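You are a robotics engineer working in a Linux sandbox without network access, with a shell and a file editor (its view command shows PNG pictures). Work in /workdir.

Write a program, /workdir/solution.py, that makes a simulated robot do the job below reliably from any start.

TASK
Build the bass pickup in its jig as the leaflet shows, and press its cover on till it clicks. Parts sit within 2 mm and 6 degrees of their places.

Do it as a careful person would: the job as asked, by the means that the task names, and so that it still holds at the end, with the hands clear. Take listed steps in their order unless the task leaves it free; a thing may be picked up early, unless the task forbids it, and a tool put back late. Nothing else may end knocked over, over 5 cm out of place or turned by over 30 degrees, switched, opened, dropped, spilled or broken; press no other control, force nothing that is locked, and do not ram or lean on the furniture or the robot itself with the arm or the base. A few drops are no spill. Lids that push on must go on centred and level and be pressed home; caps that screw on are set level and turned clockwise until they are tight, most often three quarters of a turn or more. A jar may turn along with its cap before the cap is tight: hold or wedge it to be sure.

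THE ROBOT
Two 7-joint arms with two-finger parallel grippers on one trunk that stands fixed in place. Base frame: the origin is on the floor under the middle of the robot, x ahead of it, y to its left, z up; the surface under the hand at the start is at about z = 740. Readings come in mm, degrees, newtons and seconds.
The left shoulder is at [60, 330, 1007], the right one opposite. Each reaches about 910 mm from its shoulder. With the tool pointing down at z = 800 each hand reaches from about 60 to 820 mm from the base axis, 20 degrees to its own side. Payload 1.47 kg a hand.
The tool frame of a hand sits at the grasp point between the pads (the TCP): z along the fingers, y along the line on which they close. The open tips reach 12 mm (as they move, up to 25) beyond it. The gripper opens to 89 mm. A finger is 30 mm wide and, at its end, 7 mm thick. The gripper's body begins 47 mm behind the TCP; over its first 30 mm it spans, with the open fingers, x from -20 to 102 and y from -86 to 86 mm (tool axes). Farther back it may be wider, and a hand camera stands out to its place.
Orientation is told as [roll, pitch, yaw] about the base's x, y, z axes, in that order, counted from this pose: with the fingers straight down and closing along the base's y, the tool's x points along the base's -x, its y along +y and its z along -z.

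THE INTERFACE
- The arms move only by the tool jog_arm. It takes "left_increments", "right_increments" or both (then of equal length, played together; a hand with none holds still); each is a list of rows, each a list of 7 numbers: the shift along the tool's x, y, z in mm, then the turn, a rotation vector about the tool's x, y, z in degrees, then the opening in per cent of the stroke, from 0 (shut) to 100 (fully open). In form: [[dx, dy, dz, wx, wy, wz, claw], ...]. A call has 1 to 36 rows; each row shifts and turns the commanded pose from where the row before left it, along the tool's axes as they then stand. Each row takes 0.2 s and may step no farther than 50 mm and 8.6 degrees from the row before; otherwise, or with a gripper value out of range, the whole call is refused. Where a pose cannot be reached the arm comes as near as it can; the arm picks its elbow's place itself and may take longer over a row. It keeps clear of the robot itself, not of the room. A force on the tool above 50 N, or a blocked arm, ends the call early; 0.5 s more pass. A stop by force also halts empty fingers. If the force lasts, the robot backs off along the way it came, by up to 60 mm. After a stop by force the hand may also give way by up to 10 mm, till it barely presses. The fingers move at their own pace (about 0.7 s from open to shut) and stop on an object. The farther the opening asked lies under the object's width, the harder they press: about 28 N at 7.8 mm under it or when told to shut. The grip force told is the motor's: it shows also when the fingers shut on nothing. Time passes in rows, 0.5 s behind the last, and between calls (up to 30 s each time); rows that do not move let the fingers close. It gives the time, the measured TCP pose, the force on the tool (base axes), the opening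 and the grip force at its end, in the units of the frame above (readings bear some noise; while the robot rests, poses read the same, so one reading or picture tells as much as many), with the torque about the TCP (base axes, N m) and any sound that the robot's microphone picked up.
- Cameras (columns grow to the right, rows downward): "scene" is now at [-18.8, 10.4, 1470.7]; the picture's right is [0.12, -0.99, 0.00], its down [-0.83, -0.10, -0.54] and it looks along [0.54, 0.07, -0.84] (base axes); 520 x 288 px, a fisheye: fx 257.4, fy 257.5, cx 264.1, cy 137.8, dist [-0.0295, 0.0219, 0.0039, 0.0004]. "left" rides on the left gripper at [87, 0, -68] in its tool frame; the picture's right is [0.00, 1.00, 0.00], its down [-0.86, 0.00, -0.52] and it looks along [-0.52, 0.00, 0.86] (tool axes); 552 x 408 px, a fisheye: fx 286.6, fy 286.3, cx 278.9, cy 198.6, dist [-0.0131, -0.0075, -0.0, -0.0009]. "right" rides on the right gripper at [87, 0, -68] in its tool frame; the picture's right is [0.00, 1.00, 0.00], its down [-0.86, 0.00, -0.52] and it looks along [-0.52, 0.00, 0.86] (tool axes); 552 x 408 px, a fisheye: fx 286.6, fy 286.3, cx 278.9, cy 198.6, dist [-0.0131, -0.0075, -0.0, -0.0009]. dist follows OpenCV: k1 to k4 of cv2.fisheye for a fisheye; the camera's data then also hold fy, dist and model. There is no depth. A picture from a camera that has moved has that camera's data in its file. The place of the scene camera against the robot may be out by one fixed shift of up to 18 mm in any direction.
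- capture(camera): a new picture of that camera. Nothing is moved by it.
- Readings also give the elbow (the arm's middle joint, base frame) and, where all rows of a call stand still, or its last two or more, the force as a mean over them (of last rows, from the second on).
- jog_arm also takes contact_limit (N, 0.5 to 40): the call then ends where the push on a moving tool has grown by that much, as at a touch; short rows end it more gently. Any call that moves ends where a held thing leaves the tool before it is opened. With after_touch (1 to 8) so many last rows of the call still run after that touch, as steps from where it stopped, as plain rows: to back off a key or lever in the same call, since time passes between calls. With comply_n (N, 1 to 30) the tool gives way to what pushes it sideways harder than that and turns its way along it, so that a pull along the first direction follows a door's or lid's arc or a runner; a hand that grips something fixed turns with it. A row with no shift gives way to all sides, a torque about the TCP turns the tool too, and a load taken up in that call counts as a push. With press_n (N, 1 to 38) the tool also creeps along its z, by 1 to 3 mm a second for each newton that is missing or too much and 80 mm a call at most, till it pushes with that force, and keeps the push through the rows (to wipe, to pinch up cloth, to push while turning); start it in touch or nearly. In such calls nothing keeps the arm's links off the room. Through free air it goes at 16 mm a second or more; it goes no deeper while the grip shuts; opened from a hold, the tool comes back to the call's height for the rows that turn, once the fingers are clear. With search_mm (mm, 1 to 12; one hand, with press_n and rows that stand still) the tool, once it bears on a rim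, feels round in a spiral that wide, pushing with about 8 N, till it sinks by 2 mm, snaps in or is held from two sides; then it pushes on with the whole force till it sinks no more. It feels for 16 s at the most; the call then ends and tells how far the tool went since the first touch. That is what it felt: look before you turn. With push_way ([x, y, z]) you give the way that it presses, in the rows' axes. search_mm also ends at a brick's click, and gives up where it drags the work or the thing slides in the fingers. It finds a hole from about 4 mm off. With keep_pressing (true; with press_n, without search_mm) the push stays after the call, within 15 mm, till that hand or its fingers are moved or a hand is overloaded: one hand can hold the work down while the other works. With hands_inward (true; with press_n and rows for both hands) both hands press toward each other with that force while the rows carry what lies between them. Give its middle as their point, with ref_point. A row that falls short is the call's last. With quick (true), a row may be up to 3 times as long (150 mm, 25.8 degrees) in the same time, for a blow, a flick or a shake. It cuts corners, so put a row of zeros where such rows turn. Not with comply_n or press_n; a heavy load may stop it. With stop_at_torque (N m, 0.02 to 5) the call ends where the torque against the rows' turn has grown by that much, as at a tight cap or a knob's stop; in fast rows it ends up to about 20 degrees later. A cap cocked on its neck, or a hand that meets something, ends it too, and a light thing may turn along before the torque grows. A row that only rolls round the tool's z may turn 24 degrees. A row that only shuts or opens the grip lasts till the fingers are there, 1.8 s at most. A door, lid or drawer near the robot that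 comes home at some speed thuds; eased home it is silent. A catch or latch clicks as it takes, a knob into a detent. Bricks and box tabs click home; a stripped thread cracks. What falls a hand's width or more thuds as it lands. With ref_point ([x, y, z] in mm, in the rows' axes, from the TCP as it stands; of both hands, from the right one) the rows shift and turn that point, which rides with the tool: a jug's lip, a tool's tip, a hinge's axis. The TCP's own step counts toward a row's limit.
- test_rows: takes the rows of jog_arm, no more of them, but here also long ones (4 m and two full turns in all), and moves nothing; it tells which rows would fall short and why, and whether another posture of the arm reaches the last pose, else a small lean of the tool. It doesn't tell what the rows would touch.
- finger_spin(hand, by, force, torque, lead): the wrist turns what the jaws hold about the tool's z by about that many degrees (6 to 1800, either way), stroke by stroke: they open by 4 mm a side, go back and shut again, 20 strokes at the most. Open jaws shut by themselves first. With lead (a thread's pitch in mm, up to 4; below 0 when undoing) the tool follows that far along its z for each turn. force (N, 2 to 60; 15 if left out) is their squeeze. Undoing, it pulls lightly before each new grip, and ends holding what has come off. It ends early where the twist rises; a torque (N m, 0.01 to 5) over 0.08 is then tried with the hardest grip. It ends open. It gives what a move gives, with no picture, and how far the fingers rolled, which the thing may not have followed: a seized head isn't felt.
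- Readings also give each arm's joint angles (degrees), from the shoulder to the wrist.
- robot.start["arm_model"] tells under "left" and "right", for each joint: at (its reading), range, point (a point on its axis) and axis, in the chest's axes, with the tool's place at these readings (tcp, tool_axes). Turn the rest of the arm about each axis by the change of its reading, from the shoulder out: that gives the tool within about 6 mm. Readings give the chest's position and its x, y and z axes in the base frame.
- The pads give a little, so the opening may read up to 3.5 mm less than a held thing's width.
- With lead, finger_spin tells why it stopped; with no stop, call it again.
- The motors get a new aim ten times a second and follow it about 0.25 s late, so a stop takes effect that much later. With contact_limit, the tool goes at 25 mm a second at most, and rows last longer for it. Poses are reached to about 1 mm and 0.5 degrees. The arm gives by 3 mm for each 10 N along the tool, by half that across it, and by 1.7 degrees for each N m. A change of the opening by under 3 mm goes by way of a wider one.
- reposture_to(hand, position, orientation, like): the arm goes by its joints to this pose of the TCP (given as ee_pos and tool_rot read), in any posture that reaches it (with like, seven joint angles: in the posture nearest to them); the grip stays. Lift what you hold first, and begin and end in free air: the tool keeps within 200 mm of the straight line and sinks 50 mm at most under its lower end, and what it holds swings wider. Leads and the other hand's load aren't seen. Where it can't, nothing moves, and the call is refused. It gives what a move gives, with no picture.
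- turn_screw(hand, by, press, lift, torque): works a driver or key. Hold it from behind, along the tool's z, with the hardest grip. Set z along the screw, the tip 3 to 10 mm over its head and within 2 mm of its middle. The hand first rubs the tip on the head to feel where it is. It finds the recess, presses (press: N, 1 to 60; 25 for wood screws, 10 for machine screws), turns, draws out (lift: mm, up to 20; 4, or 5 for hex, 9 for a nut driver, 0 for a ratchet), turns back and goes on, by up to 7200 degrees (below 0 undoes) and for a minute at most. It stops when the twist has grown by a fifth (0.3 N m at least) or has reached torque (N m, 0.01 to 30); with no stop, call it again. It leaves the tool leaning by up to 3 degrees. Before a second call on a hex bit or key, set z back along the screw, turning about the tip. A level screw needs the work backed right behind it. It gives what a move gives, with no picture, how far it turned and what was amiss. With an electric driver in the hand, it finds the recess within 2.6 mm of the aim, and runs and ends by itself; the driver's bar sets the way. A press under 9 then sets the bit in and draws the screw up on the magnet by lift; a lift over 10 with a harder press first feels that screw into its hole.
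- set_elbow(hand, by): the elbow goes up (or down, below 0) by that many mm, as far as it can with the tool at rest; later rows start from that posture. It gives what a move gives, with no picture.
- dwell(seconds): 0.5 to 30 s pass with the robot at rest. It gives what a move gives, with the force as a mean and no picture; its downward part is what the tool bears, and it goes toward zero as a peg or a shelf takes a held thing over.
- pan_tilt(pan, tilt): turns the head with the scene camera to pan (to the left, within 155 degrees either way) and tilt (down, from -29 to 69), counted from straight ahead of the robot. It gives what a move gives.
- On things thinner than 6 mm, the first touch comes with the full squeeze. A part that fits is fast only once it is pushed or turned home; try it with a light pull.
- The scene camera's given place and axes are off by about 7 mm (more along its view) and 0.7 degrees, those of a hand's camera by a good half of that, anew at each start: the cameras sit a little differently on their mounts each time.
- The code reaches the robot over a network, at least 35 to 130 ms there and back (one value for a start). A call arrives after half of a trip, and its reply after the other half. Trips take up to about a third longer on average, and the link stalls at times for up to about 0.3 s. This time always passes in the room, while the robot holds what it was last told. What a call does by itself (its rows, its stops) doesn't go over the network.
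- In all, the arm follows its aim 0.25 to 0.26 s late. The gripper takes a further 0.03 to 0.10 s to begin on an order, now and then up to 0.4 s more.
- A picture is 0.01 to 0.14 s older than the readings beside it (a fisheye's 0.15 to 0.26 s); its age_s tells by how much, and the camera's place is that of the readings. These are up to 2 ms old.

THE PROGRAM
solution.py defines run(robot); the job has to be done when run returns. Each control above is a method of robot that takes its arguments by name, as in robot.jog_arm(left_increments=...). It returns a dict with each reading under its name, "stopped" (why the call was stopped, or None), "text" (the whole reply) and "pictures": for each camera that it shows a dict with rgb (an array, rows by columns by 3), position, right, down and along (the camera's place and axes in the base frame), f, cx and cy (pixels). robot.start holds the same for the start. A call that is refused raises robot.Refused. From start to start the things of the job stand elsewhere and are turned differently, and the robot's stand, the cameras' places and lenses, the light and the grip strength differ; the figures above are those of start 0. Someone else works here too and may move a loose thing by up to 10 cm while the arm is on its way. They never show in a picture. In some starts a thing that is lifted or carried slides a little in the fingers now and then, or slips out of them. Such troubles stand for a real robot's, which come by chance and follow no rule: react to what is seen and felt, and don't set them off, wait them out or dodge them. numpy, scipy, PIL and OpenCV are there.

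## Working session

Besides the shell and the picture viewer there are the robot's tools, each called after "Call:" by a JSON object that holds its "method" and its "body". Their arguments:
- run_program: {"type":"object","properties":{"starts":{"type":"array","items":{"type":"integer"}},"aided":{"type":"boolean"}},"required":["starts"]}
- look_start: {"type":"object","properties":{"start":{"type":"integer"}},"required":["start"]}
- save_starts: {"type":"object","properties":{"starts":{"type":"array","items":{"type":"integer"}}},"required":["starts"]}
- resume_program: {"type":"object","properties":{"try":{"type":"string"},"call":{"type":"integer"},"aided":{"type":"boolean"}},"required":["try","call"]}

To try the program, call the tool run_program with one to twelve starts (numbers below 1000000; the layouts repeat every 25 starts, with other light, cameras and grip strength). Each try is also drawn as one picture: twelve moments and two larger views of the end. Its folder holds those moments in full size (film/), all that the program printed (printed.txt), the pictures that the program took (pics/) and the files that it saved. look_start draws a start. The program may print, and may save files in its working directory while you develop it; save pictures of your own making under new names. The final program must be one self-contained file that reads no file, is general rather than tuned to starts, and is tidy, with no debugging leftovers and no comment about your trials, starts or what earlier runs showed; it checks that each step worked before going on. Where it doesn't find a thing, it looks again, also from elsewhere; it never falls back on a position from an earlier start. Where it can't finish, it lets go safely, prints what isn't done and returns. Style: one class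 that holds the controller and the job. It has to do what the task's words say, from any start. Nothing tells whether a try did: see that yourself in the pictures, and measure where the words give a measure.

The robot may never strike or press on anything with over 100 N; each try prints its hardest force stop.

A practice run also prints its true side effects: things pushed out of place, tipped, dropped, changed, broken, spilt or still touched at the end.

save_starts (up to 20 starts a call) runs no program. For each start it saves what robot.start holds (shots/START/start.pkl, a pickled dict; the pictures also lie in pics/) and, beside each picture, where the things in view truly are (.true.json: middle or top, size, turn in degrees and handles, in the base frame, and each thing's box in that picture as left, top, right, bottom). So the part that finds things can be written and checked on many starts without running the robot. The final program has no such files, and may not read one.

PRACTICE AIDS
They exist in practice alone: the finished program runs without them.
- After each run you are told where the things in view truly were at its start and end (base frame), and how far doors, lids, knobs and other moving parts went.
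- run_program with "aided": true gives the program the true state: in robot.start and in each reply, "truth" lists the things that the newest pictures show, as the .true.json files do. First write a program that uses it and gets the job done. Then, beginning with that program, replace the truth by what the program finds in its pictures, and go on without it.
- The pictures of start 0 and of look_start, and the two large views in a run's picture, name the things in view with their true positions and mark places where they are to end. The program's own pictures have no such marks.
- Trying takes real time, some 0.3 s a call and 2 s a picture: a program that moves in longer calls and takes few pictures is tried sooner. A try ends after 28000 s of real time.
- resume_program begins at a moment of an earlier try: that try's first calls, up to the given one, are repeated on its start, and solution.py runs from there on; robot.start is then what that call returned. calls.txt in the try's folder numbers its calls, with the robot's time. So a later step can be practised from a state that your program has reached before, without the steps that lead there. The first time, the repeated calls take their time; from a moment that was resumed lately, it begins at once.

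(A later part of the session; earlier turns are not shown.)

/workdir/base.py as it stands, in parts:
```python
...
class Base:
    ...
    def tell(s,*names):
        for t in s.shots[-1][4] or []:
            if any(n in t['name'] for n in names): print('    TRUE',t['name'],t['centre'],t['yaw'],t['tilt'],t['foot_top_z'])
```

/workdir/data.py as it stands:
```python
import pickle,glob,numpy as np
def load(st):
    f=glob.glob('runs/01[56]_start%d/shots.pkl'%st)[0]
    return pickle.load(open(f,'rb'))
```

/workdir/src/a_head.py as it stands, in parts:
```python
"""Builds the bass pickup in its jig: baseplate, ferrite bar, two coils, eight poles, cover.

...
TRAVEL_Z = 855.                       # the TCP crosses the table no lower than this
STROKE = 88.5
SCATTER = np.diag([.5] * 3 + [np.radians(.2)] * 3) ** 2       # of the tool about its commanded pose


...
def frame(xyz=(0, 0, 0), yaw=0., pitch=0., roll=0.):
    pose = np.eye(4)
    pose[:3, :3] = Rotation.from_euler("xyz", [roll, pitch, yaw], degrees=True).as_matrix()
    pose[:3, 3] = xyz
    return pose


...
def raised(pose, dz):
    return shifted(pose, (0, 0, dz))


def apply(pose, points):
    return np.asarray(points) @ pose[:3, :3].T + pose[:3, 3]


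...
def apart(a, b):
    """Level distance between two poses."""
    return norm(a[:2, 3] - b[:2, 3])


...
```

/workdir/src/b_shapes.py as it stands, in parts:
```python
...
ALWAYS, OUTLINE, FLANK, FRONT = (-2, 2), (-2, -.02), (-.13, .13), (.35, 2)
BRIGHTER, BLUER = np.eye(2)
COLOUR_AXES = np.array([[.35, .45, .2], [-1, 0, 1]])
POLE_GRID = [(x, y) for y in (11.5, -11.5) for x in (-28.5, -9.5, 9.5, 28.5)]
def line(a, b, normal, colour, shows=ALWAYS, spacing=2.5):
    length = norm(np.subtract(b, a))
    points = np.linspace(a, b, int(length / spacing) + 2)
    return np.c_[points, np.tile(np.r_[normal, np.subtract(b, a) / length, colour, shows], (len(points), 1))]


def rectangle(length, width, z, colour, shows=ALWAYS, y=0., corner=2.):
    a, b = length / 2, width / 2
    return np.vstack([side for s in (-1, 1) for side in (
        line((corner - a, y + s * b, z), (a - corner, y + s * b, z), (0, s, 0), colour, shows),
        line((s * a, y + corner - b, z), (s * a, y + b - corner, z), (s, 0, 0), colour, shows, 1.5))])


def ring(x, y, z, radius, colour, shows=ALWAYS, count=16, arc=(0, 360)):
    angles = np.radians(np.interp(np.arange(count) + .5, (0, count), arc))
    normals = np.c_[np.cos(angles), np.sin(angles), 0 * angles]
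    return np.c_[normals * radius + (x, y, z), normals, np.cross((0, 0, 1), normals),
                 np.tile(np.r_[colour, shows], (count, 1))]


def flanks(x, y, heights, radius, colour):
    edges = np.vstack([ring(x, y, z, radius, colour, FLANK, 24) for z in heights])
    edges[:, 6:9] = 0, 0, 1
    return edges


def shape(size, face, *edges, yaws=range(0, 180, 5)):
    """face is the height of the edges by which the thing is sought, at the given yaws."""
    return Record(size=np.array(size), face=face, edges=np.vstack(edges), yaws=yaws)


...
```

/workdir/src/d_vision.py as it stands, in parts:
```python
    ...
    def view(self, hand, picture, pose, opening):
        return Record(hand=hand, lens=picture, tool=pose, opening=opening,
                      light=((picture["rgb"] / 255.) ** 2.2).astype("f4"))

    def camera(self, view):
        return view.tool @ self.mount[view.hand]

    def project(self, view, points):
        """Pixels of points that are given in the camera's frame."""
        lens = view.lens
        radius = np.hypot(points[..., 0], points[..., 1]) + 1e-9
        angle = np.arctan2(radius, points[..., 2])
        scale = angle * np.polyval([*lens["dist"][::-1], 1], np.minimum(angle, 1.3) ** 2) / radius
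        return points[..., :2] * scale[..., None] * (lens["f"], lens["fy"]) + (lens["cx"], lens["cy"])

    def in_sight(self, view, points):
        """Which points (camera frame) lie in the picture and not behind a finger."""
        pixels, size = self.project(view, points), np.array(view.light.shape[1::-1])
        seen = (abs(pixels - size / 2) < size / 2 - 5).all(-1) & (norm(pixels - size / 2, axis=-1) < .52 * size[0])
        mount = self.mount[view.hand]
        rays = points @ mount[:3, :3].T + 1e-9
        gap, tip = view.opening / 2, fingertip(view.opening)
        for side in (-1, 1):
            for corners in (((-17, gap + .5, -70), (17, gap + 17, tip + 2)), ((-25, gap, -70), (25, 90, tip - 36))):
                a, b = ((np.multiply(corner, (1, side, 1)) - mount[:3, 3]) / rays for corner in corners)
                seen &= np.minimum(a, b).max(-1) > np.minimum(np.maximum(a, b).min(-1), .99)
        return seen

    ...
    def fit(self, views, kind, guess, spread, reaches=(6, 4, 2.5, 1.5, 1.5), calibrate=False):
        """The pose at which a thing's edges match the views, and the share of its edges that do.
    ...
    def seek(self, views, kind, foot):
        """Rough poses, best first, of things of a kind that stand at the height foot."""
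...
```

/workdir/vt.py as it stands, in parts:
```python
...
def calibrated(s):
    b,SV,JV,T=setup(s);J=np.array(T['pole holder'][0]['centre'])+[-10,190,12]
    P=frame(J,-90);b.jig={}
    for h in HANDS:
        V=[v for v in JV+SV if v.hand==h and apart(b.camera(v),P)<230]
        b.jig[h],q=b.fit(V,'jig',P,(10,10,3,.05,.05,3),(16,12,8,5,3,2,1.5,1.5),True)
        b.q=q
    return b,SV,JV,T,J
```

View /workdir/v/m.png

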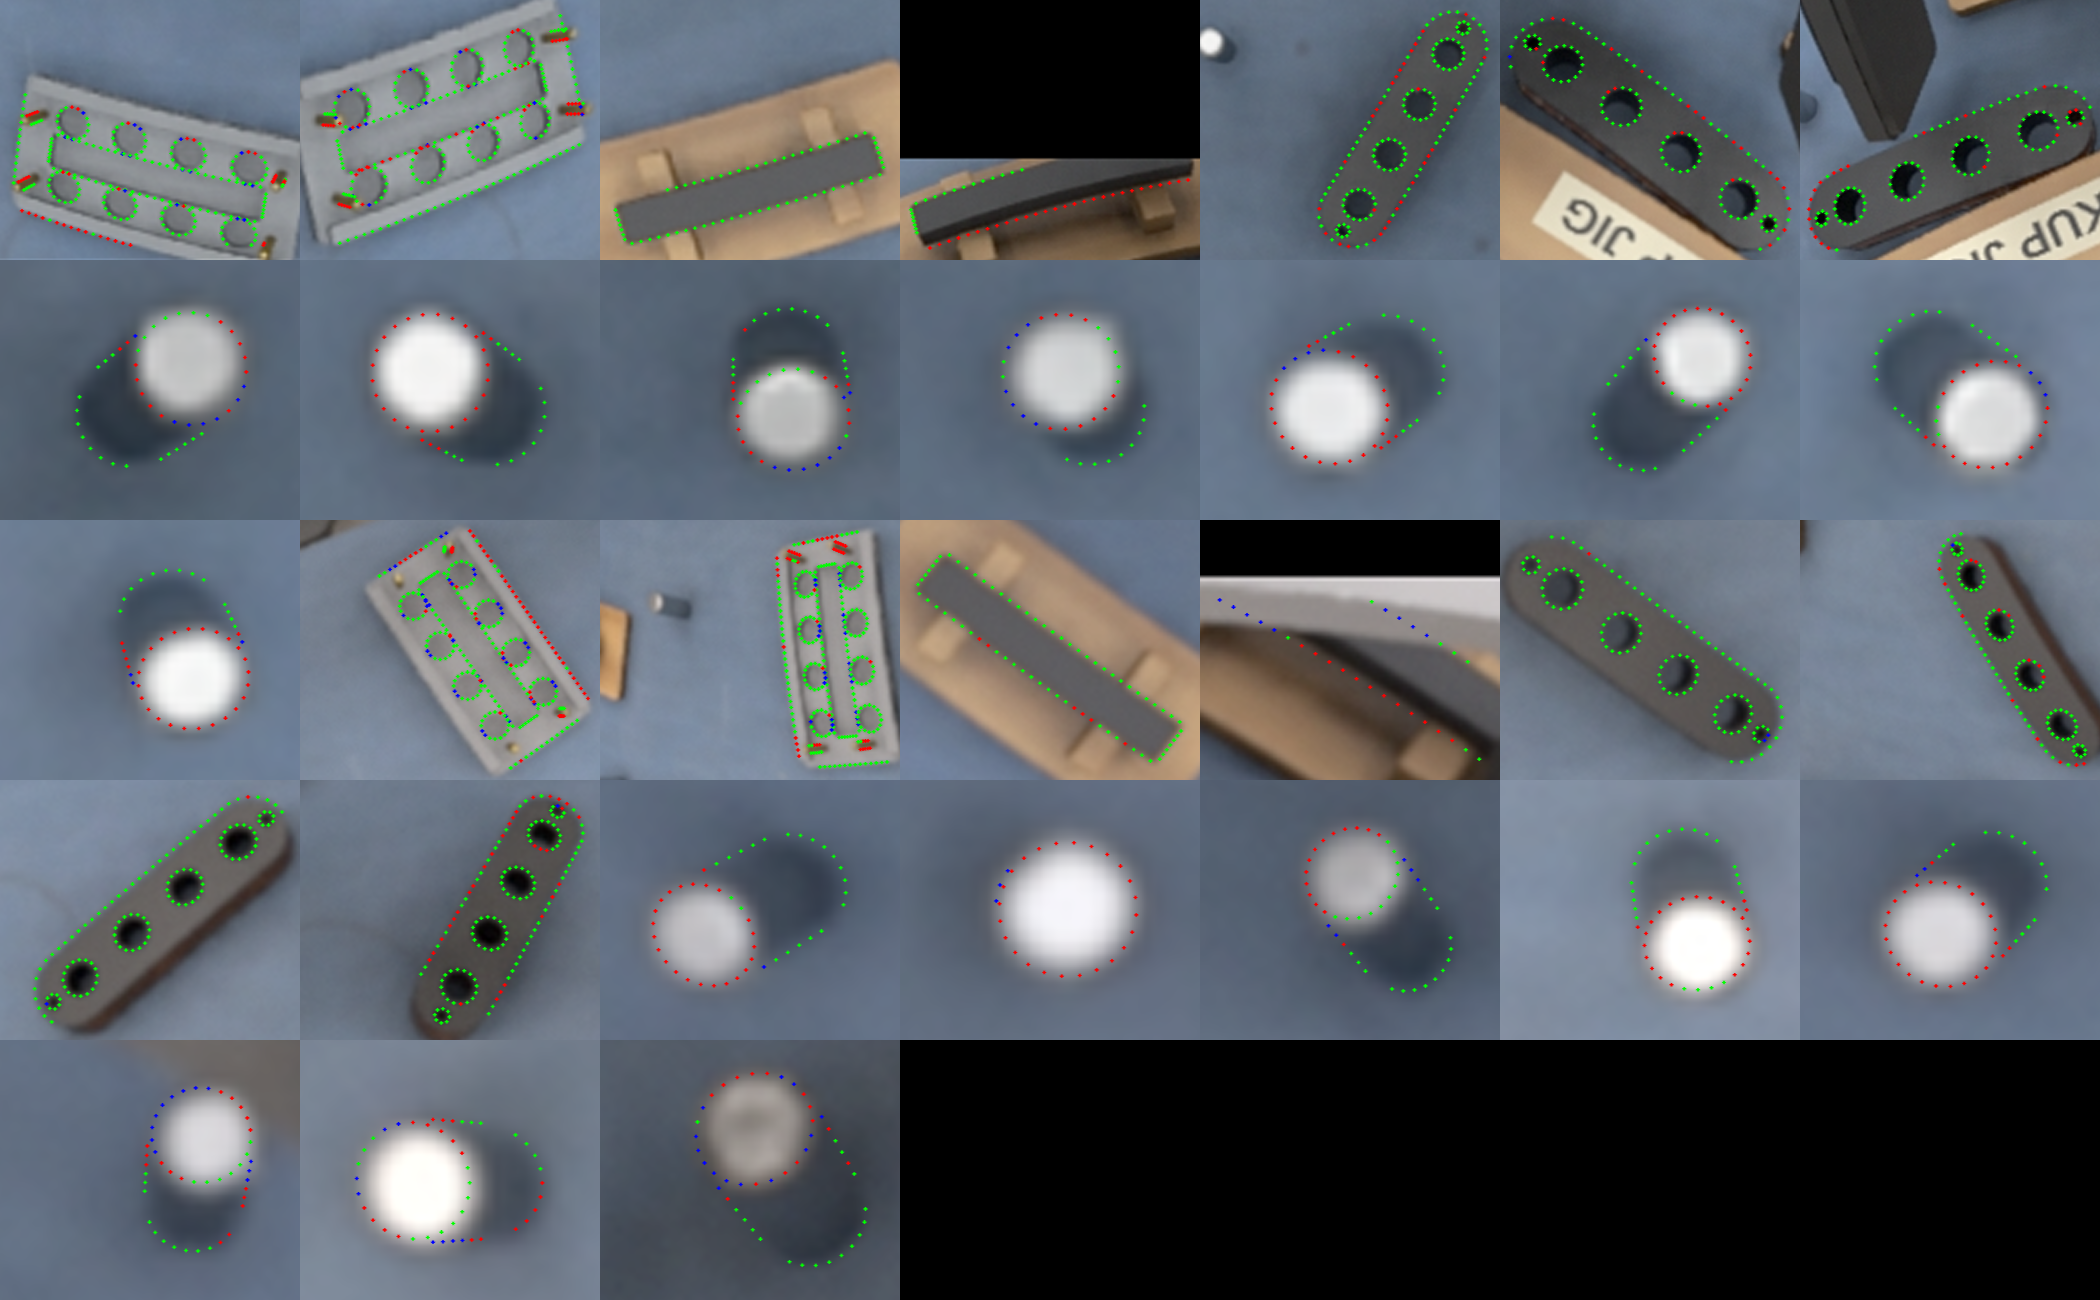

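```bash
cd /workdir && python3 - <<'EOF'
s=open('src/b_shapes.py').read()
i=s.index('def shape(')
s=s[:i]+'''def shape(size, face, warmth, *edges, yaws=range(0, 180, 5)):
    """A thing is sought at the given yaws by the edges of one face, whose colour is so much warmer than the table's."""
    return Record(size=np.array(size), face=face, warmth=warmth, edges=np.vstack(edges), yaws=yaws)


WOOD, CREAM, GREY = 2.2, 1.35, .83
SHAPES = {
    "jig": shape((150, 100, 3), 3, None, rectangle(93.7, 49.5, 3, BRIGHTER),
                 rectangle(72.2, 14, 3.3, -.6 * BRIGHTER - .8 * BLUER, y=-43.3),
                 rectangle(149.7, 99.7, 2.5, BLUER, OUTLINE, y=-6.1, corner=7), yaws=range(-132, -47, 4)),
    "leaflet": shape((420, 0, 265), 0, None, line((-207, 0, 0), (207, 0, 0), (0, -1, 0), BLUER - BRIGHTER, spacing=5),
                     *[line((s * 210, 1, 2), (s * 210, 38, 82), (s, 0, 0), BLUER - BRIGHTER) for s in (-1, 1)],
                     yaws=range(-120, -59, 2)),
    "holder": shape((150, 76, 14), 14, WOOD, rectangle(149.5, 75.5, 14, BLUER, OUTLINE, corner=5)),
    "rest": shape((96, 44, 14), 4, WOOD, rectangle(95.7, 43.7, 4.5, BLUER, OUTLINE, corner=4)),
    "baseplate": shape((92, 48, 21), 5, GREY,
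                       *[ring(x, y, 5, 5.45, BRIGHTER, count=13, arc=np.sign(y) * np.array((-55, 235))) for x, y in POLE_GRID],
                       *[line((x - 4, s * 6.1, 5), (x + 4, s * 6.1, 5), (0, s, 0), BRIGHTER)
                         for x in (-19, 0, 19) for s in (-1, 1)],
                       *[line((s * 34.8, -4, 5), (s * 34.8, 4, 5), (s, 0, 0), BRIGHTER, spacing=1.2) for s in (-1, 1)],
                       *[flanks(x, y, range(9, 19, 2), 2.1, BLUER) for x in (-38.5, 38.5) for y in (-11.5, 11.5)],
                       *[line((-41, s * 23.4, 7.7), (41, s * 23.4, 7.7), (0, s, 0), BLUER, OUTLINE) for s in (-1, 1)],
                       *[line((s * 45.7, -16, 5), (s * 45.7, 16, 5), (s, 0, 0), BLUER, OUTLINE) for s in (-1, 1)]),
    "bar": shape((68, 11, 6), 6, GREY, rectangle(68, 11.2, 6, BRIGHTER, OUTLINE, corner=1.5),
                 rectangle(68, 11.2, .3, BRIGHTER, FRONT, corner=1.5)),
    "coil": shape((86, 22, 13), 13, GREY, *[ring(x, 0, 13, 5.05, BRIGHTER) for x, _ in POLE_GRID[:4]],
                  *[ring(x, 0, 13, 2.1, BRIGHTER, count=8) for x in (-38.5, 38.5)],
                  *[line((-31, s * 11, 13), (31, s * 11, 13), (0, s, 0), .6 * (BLUER + BRIGHTER), OUTLINE) for s in (-1, 1)],
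                  *[ring(s * 32, 0, 13, 11, .6 * (BLUER + BRIGHTER), OUTLINE, 12, (-90 * s, 180 - 90 * s)) for s in (-1, 1)]),
    "pole": shape((9.5, 9.5, 24), 24, GREY, ring(0, 0, 23.8, 3.75, -BRIGHTER, count=24),
                  flanks(0, 0, range(3, 18, 3), 4.8, BRIGHTER), ring(0, 0, .8, 4.7, BRIGHTER, FRONT, 24), yaws=[0]),
    "cover": shape((97, 53, 20), 20, CREAM, *[ring(x, y, 20, 5.25, BRIGHTER) for x, y in POLE_GRID],
                   rectangle(97, 53, 19.7, -BRIGHTER, OUTLINE, corner=6)),
}


def thing(kind, pose):
    return Record(kind=kind, pose=pose)


def body(item):
    """The middle of a thing's footprint, and its size."""
    return item.pose @ frame((0, -6 * (item.kind == "jig"), 0)), SHAPES[item.kind].size


def beside(item, points):
    """How far points lie outside a thing's footprint."""
    pose, size = body(item)
    return (abs(apply(inv(pose), points)[..., :2]) - size[:2] / 2).max(-1)


'''
open('src/b_shapes.py','w').write(s)
s=open('src/d_vision.py').read()
s=s.replace("""        mount = self.mount[view.hand]
        rays = points @ mount[:3, :3].T + 1e-9
""","""        mount = self.mount[view.hand]
        rays = points @ mount[:3, :3].T + 1e-9
        seen &= rays[..., 2] > -.4 * rays[..., 0]
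""").replace("not behind a finger","not behind the gripper")
s+='''    def warmth(self, view, kind, pose):
        """How much warmer than the table's the colour of a thing's face is."""
        model = SHAPES[kind]
        spots = [(x * model.size[0], y * model.size[1], model.face) for x in (-.22, 0, .22) for y in (-.3, .3)]
        pixels = self.project(view, apply(inv(self.camera(view)) @ pose, spots)).astype("f4")
        face, everywhere = (np.log(light + .004) @ COLOUR_AXES[1] for light in (
            cv2.remap(view.light, pixels[None], None, cv2.INTER_LINEAR), view.light[::4, ::4]))
        return np.percentile(everywhere, 92) - np.median(face)

    def showing(self, views, pose):
        """The views that show a place, nearest first."""
        views = [view for view in views if self.in_sight(view, apply(inv(self.camera(view)), pose[:3, 3]))]
        return sorted(views, key=lambda view: apart(self.camera(view), pose))

    def find(self, views, kind, count, others, foot):
        """Up to count things of a kind that the views show, and that stand clear of the others."""
        found, model = [], SHAPES[kind]
        for pose, score in self.seek(views, kind, foot)[:count + 15]:
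            near = self.showing(views, raised(pose, model.face))[:3]
            if len(found) == count or not near or any(beside(other, pose[:3, 3]) < 2 for other in found + others):
                continue
            pose, match = self.fit(near, kind, pose, STANDING)
            self.log.append((kind, pose, score, match, self.warmth(near[0], kind, pose) - model.warmth))
            if match * score > 10 and abs(self.warmth(near[0], kind, pose) - model.warmth) < .45:
                found.append(thing(kind, pose))
        return found

'''
open('src/d_vision.py','w').write(s)
s=open('src/a_head.py').read()
s=s.replace("STROKE = 88.5\n","STROKE = 88.5\nSTANDING = (4, 4, .4, .1, .1, 3)      # how well a standing thing's rough pose is known\n")
open('src/a_head.py','w').write(s)
EOF
cat > t.py <<'EOF'
from vt import *
NAME=dict(holder='pole holder',cover='pickup cover',baseplate='pickup baseplate',rest='magnet rest',coil='wound coil',pole='pole piece',bar='ferrite bar')
R={}
for s in eval(sys.argv[1]):
    b,SV,JV,T,J=calibrated(s)
    truth={k:[thing(k,frame((*t['centre'][:2],t['foot_top_z'][0]),t['yaw'])) for t in T[n]] for k,n in NAME.items()}
    for kind in NAME:
      for views in [SV]+[[v] for v in SV[1:9:3]]:
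        b.log=[]
        b.find(views,kind,len(truth[kind]) if kind=='pole' else 1,[thing('jig',b.jig['left'])],754 if kind=='bar' else 740)
        for k,P,sc,q,w in b.log:
            d=min(apart(P,t.pose) for t in truth[kind])
            if d<3 and len(views)==1 and apart(b.camera(views[0]),P)>130: continue
            if d>=3 and min(beside(t,P[:3,3]) for t in truth[kind])<2: continue
            R.setdefault((kind,d<3),[]).append((round(sc*q,2),round(sc,2),round(q,2),round(w,2),s,len(views),np.round(P[:2,3]-J[:2])))
for kind in NAME:
    print(kind)
    t=sorted(R[kind,True],key=lambda r:r[0]);print(' true',len(t),'w',min(r[3] for r in t),max(r[3] for r in t),[' '.join(map(str,r)) for r in t[:4]])
    t=sorted([r for r in R[kind,False] if abs(r[3])<.45],key=lambda r:-r[0]);print(' false',len(t),[' '.join(map(str,r)) for r in t[:5]])
EOF
timeout 570 python3 t.py "range(25,37,2)"
```

```text
holder
 true 7 w -0.16 0.03 ['0.87 0.96 0.9 -0.16 31 10 [  10. -190.]', '0.92 0.97 0.95 -0.08 35 10 [  10. -191.]', '0.93 0.97 0.96 -0.05 25 10 [  10. -190.]', '0.95 0.96 0.99 -0.15 29 10 [  10. -190.]']
 false 4 ['0.12 0.39 0.3 -0.26 35 10 [  8. -92.]', '0.11 0.37 0.31 -0.25 33 10 [  8. -91.]', '0.1 0.38 0.27 -0.27 29 10 [  8. -90.]', '0.09 0.44 0.2 -0.19 31 10 [-1. 74.]']
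cover
 true 16 w -0.42 0.05 ['0.77 0.77 1.0 0.02 29 1 [-105. -152.]', '0.89 0.96 0.92 0.02 29 10 [-105. -152.]', '0.89 0.98 0.91 -0.02 35 10 [-139. -245.]', '0.95 0.95 1.0 0.05 25 1 [-144. -235.]']
 false 18 ['0.12 0.32 0.37 -0.06 33 1 [ -23. -141.]', '0.11 0.25 0.42 -0.28 35 1 [106. 360.]', '0.1 0.32 0.33 -0.16 27 1 [ -22. -165.]', '0.1 0.3 0.34 -0.27 35 1 [ 80. 360.]', '0.1 0.28 0.34 -0.29 35 1 [ -9. 360.]']
baseplate
 true 6 w -0.09 -0.07 ['0.54 0.7 0.77 -0.09 33 10 [-121.  254.]', '0.67 0.77 0.87 -0.08 27 10 [-129.  165.]', '0.68 0.74 0.93 -0.09 25 10 [-87. 178.]', '0.69 0.77 0.89 -0.08 29 10 [-167.  147.]']
 false 103 ['0.19 0.48 0.41 -0.35 35 1 [ 36. 287.]', '0.16 0.48 0.34 -0.36 27 1 [ 51. 242.]', '0.16 0.47 0.34 -0.35 35 10 [ 36. 287.]', '0.15 0.36 0.41 -0.34 35 1 [ 55. 293.]', '0.14 0.46 0.32 -0.38 31 1 [-182.  -41.]']
rest
 true 10 w -0.22 0.01 ['0.82 0.97 0.84 -0.22 29 10 [-158.  -33.]', '0.83 0.98 0.85 -0.14 35 10 [-144.  -38.]', '0.87 0.97 0.89 -0.19 31 10 [-117.   68.]', '0.93 0.97 0.95 -0.18 25 10 [-134.   43.]']
 false 49 ['0.55 0.55 1.0 0.11 27 1 [  30. -223.]', '0.4 0.44 0.9 0.06 27 1 [   4. -249.]', '0.37 0.54 0.69 0.18 31 1 [  31. -160.]', '0.35 0.35 1.0 0.15 27 1 [  19. -131.]', '0.34 0.52 0.66 0.07 27 1 [  29. -159.]']
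coil
 true 19 w -0.03 0.04 ['0.49 0.68 0.73 0.04 33 10 [-26. 146.]', '0.53 0.6 0.89 -0.01 29 10 [-58. 211.]', '0.55 0.7 0.78 0.03 25 1 [ 24. 261.]', '0.56 0.58 0.97 0.03 25 10 [-72. -24.]']
 false 173 ['0.26 0.53 0.49 0.3 25 1 [-1. 79.]', '0.25 0.49 0.51 0.25 31 1 [-59.  -1.]', '0.24 0.47 0.52 0.32 25 1 [-19.  79.]', '0.24 0.51 0.48 0.3 35 1 [-1. 80.]', '0.23 0.43 0.54 0.31 27 1 [14. 79.]']
pole
 true 71 w -0.1 0.18 ['0.67 0.96 0.7 -0.01 29 1 [-223.  -90.]', '0.68 0.96 0.71 0.18 33 10 [-119.   95.]', '0.69 0.96 0.72 0.06 33 10 [ 88. 119.]', '0.69 0.95 0.72 -0.03 35 10 [ -64. -156.]']
 false 229 ['0.59 0.82 0.72 0.04 29 1 [-259. -229.]', '0.59 0.9 0.65 0.01 31 1 [-262.  -94.]', '0.55 0.84 0.65 0.01 25 1 [-260. -145.]', '0.55 0.84 0.65 -0.0 31 1 [-263. -230.]', '0.53 0.86 0.61 -0.23 25 10 [  69. -640.]']
bar
 true 10 w 0.0 0.04 ['0.55 0.7 0.79 0.01 35 10 [-144.  -38.]', '0.65 0.67 0.96 0.01 25 10 [-134.   43.]', '0.65 0.73 0.88 0.02 31 10 [-117.   68.]', '0.65 0.67 0.97 0.01 33 10 [-140.  -22.]']
 false 201 ['0.53 0.78 0.67 0.3 27 10 [48. 38.]', '0.53 0.74 0.71 -0.12 31 1 [-173.  -46.]', '0.52 0.72 0.73 0.4 27 1 [-130. -210.]', '0.52 0.77 0.67 -0.06 31 1 [ -87. -167.]', '0.51 0.71 0.73 0.39 27 1 [-144. -196.]']
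```

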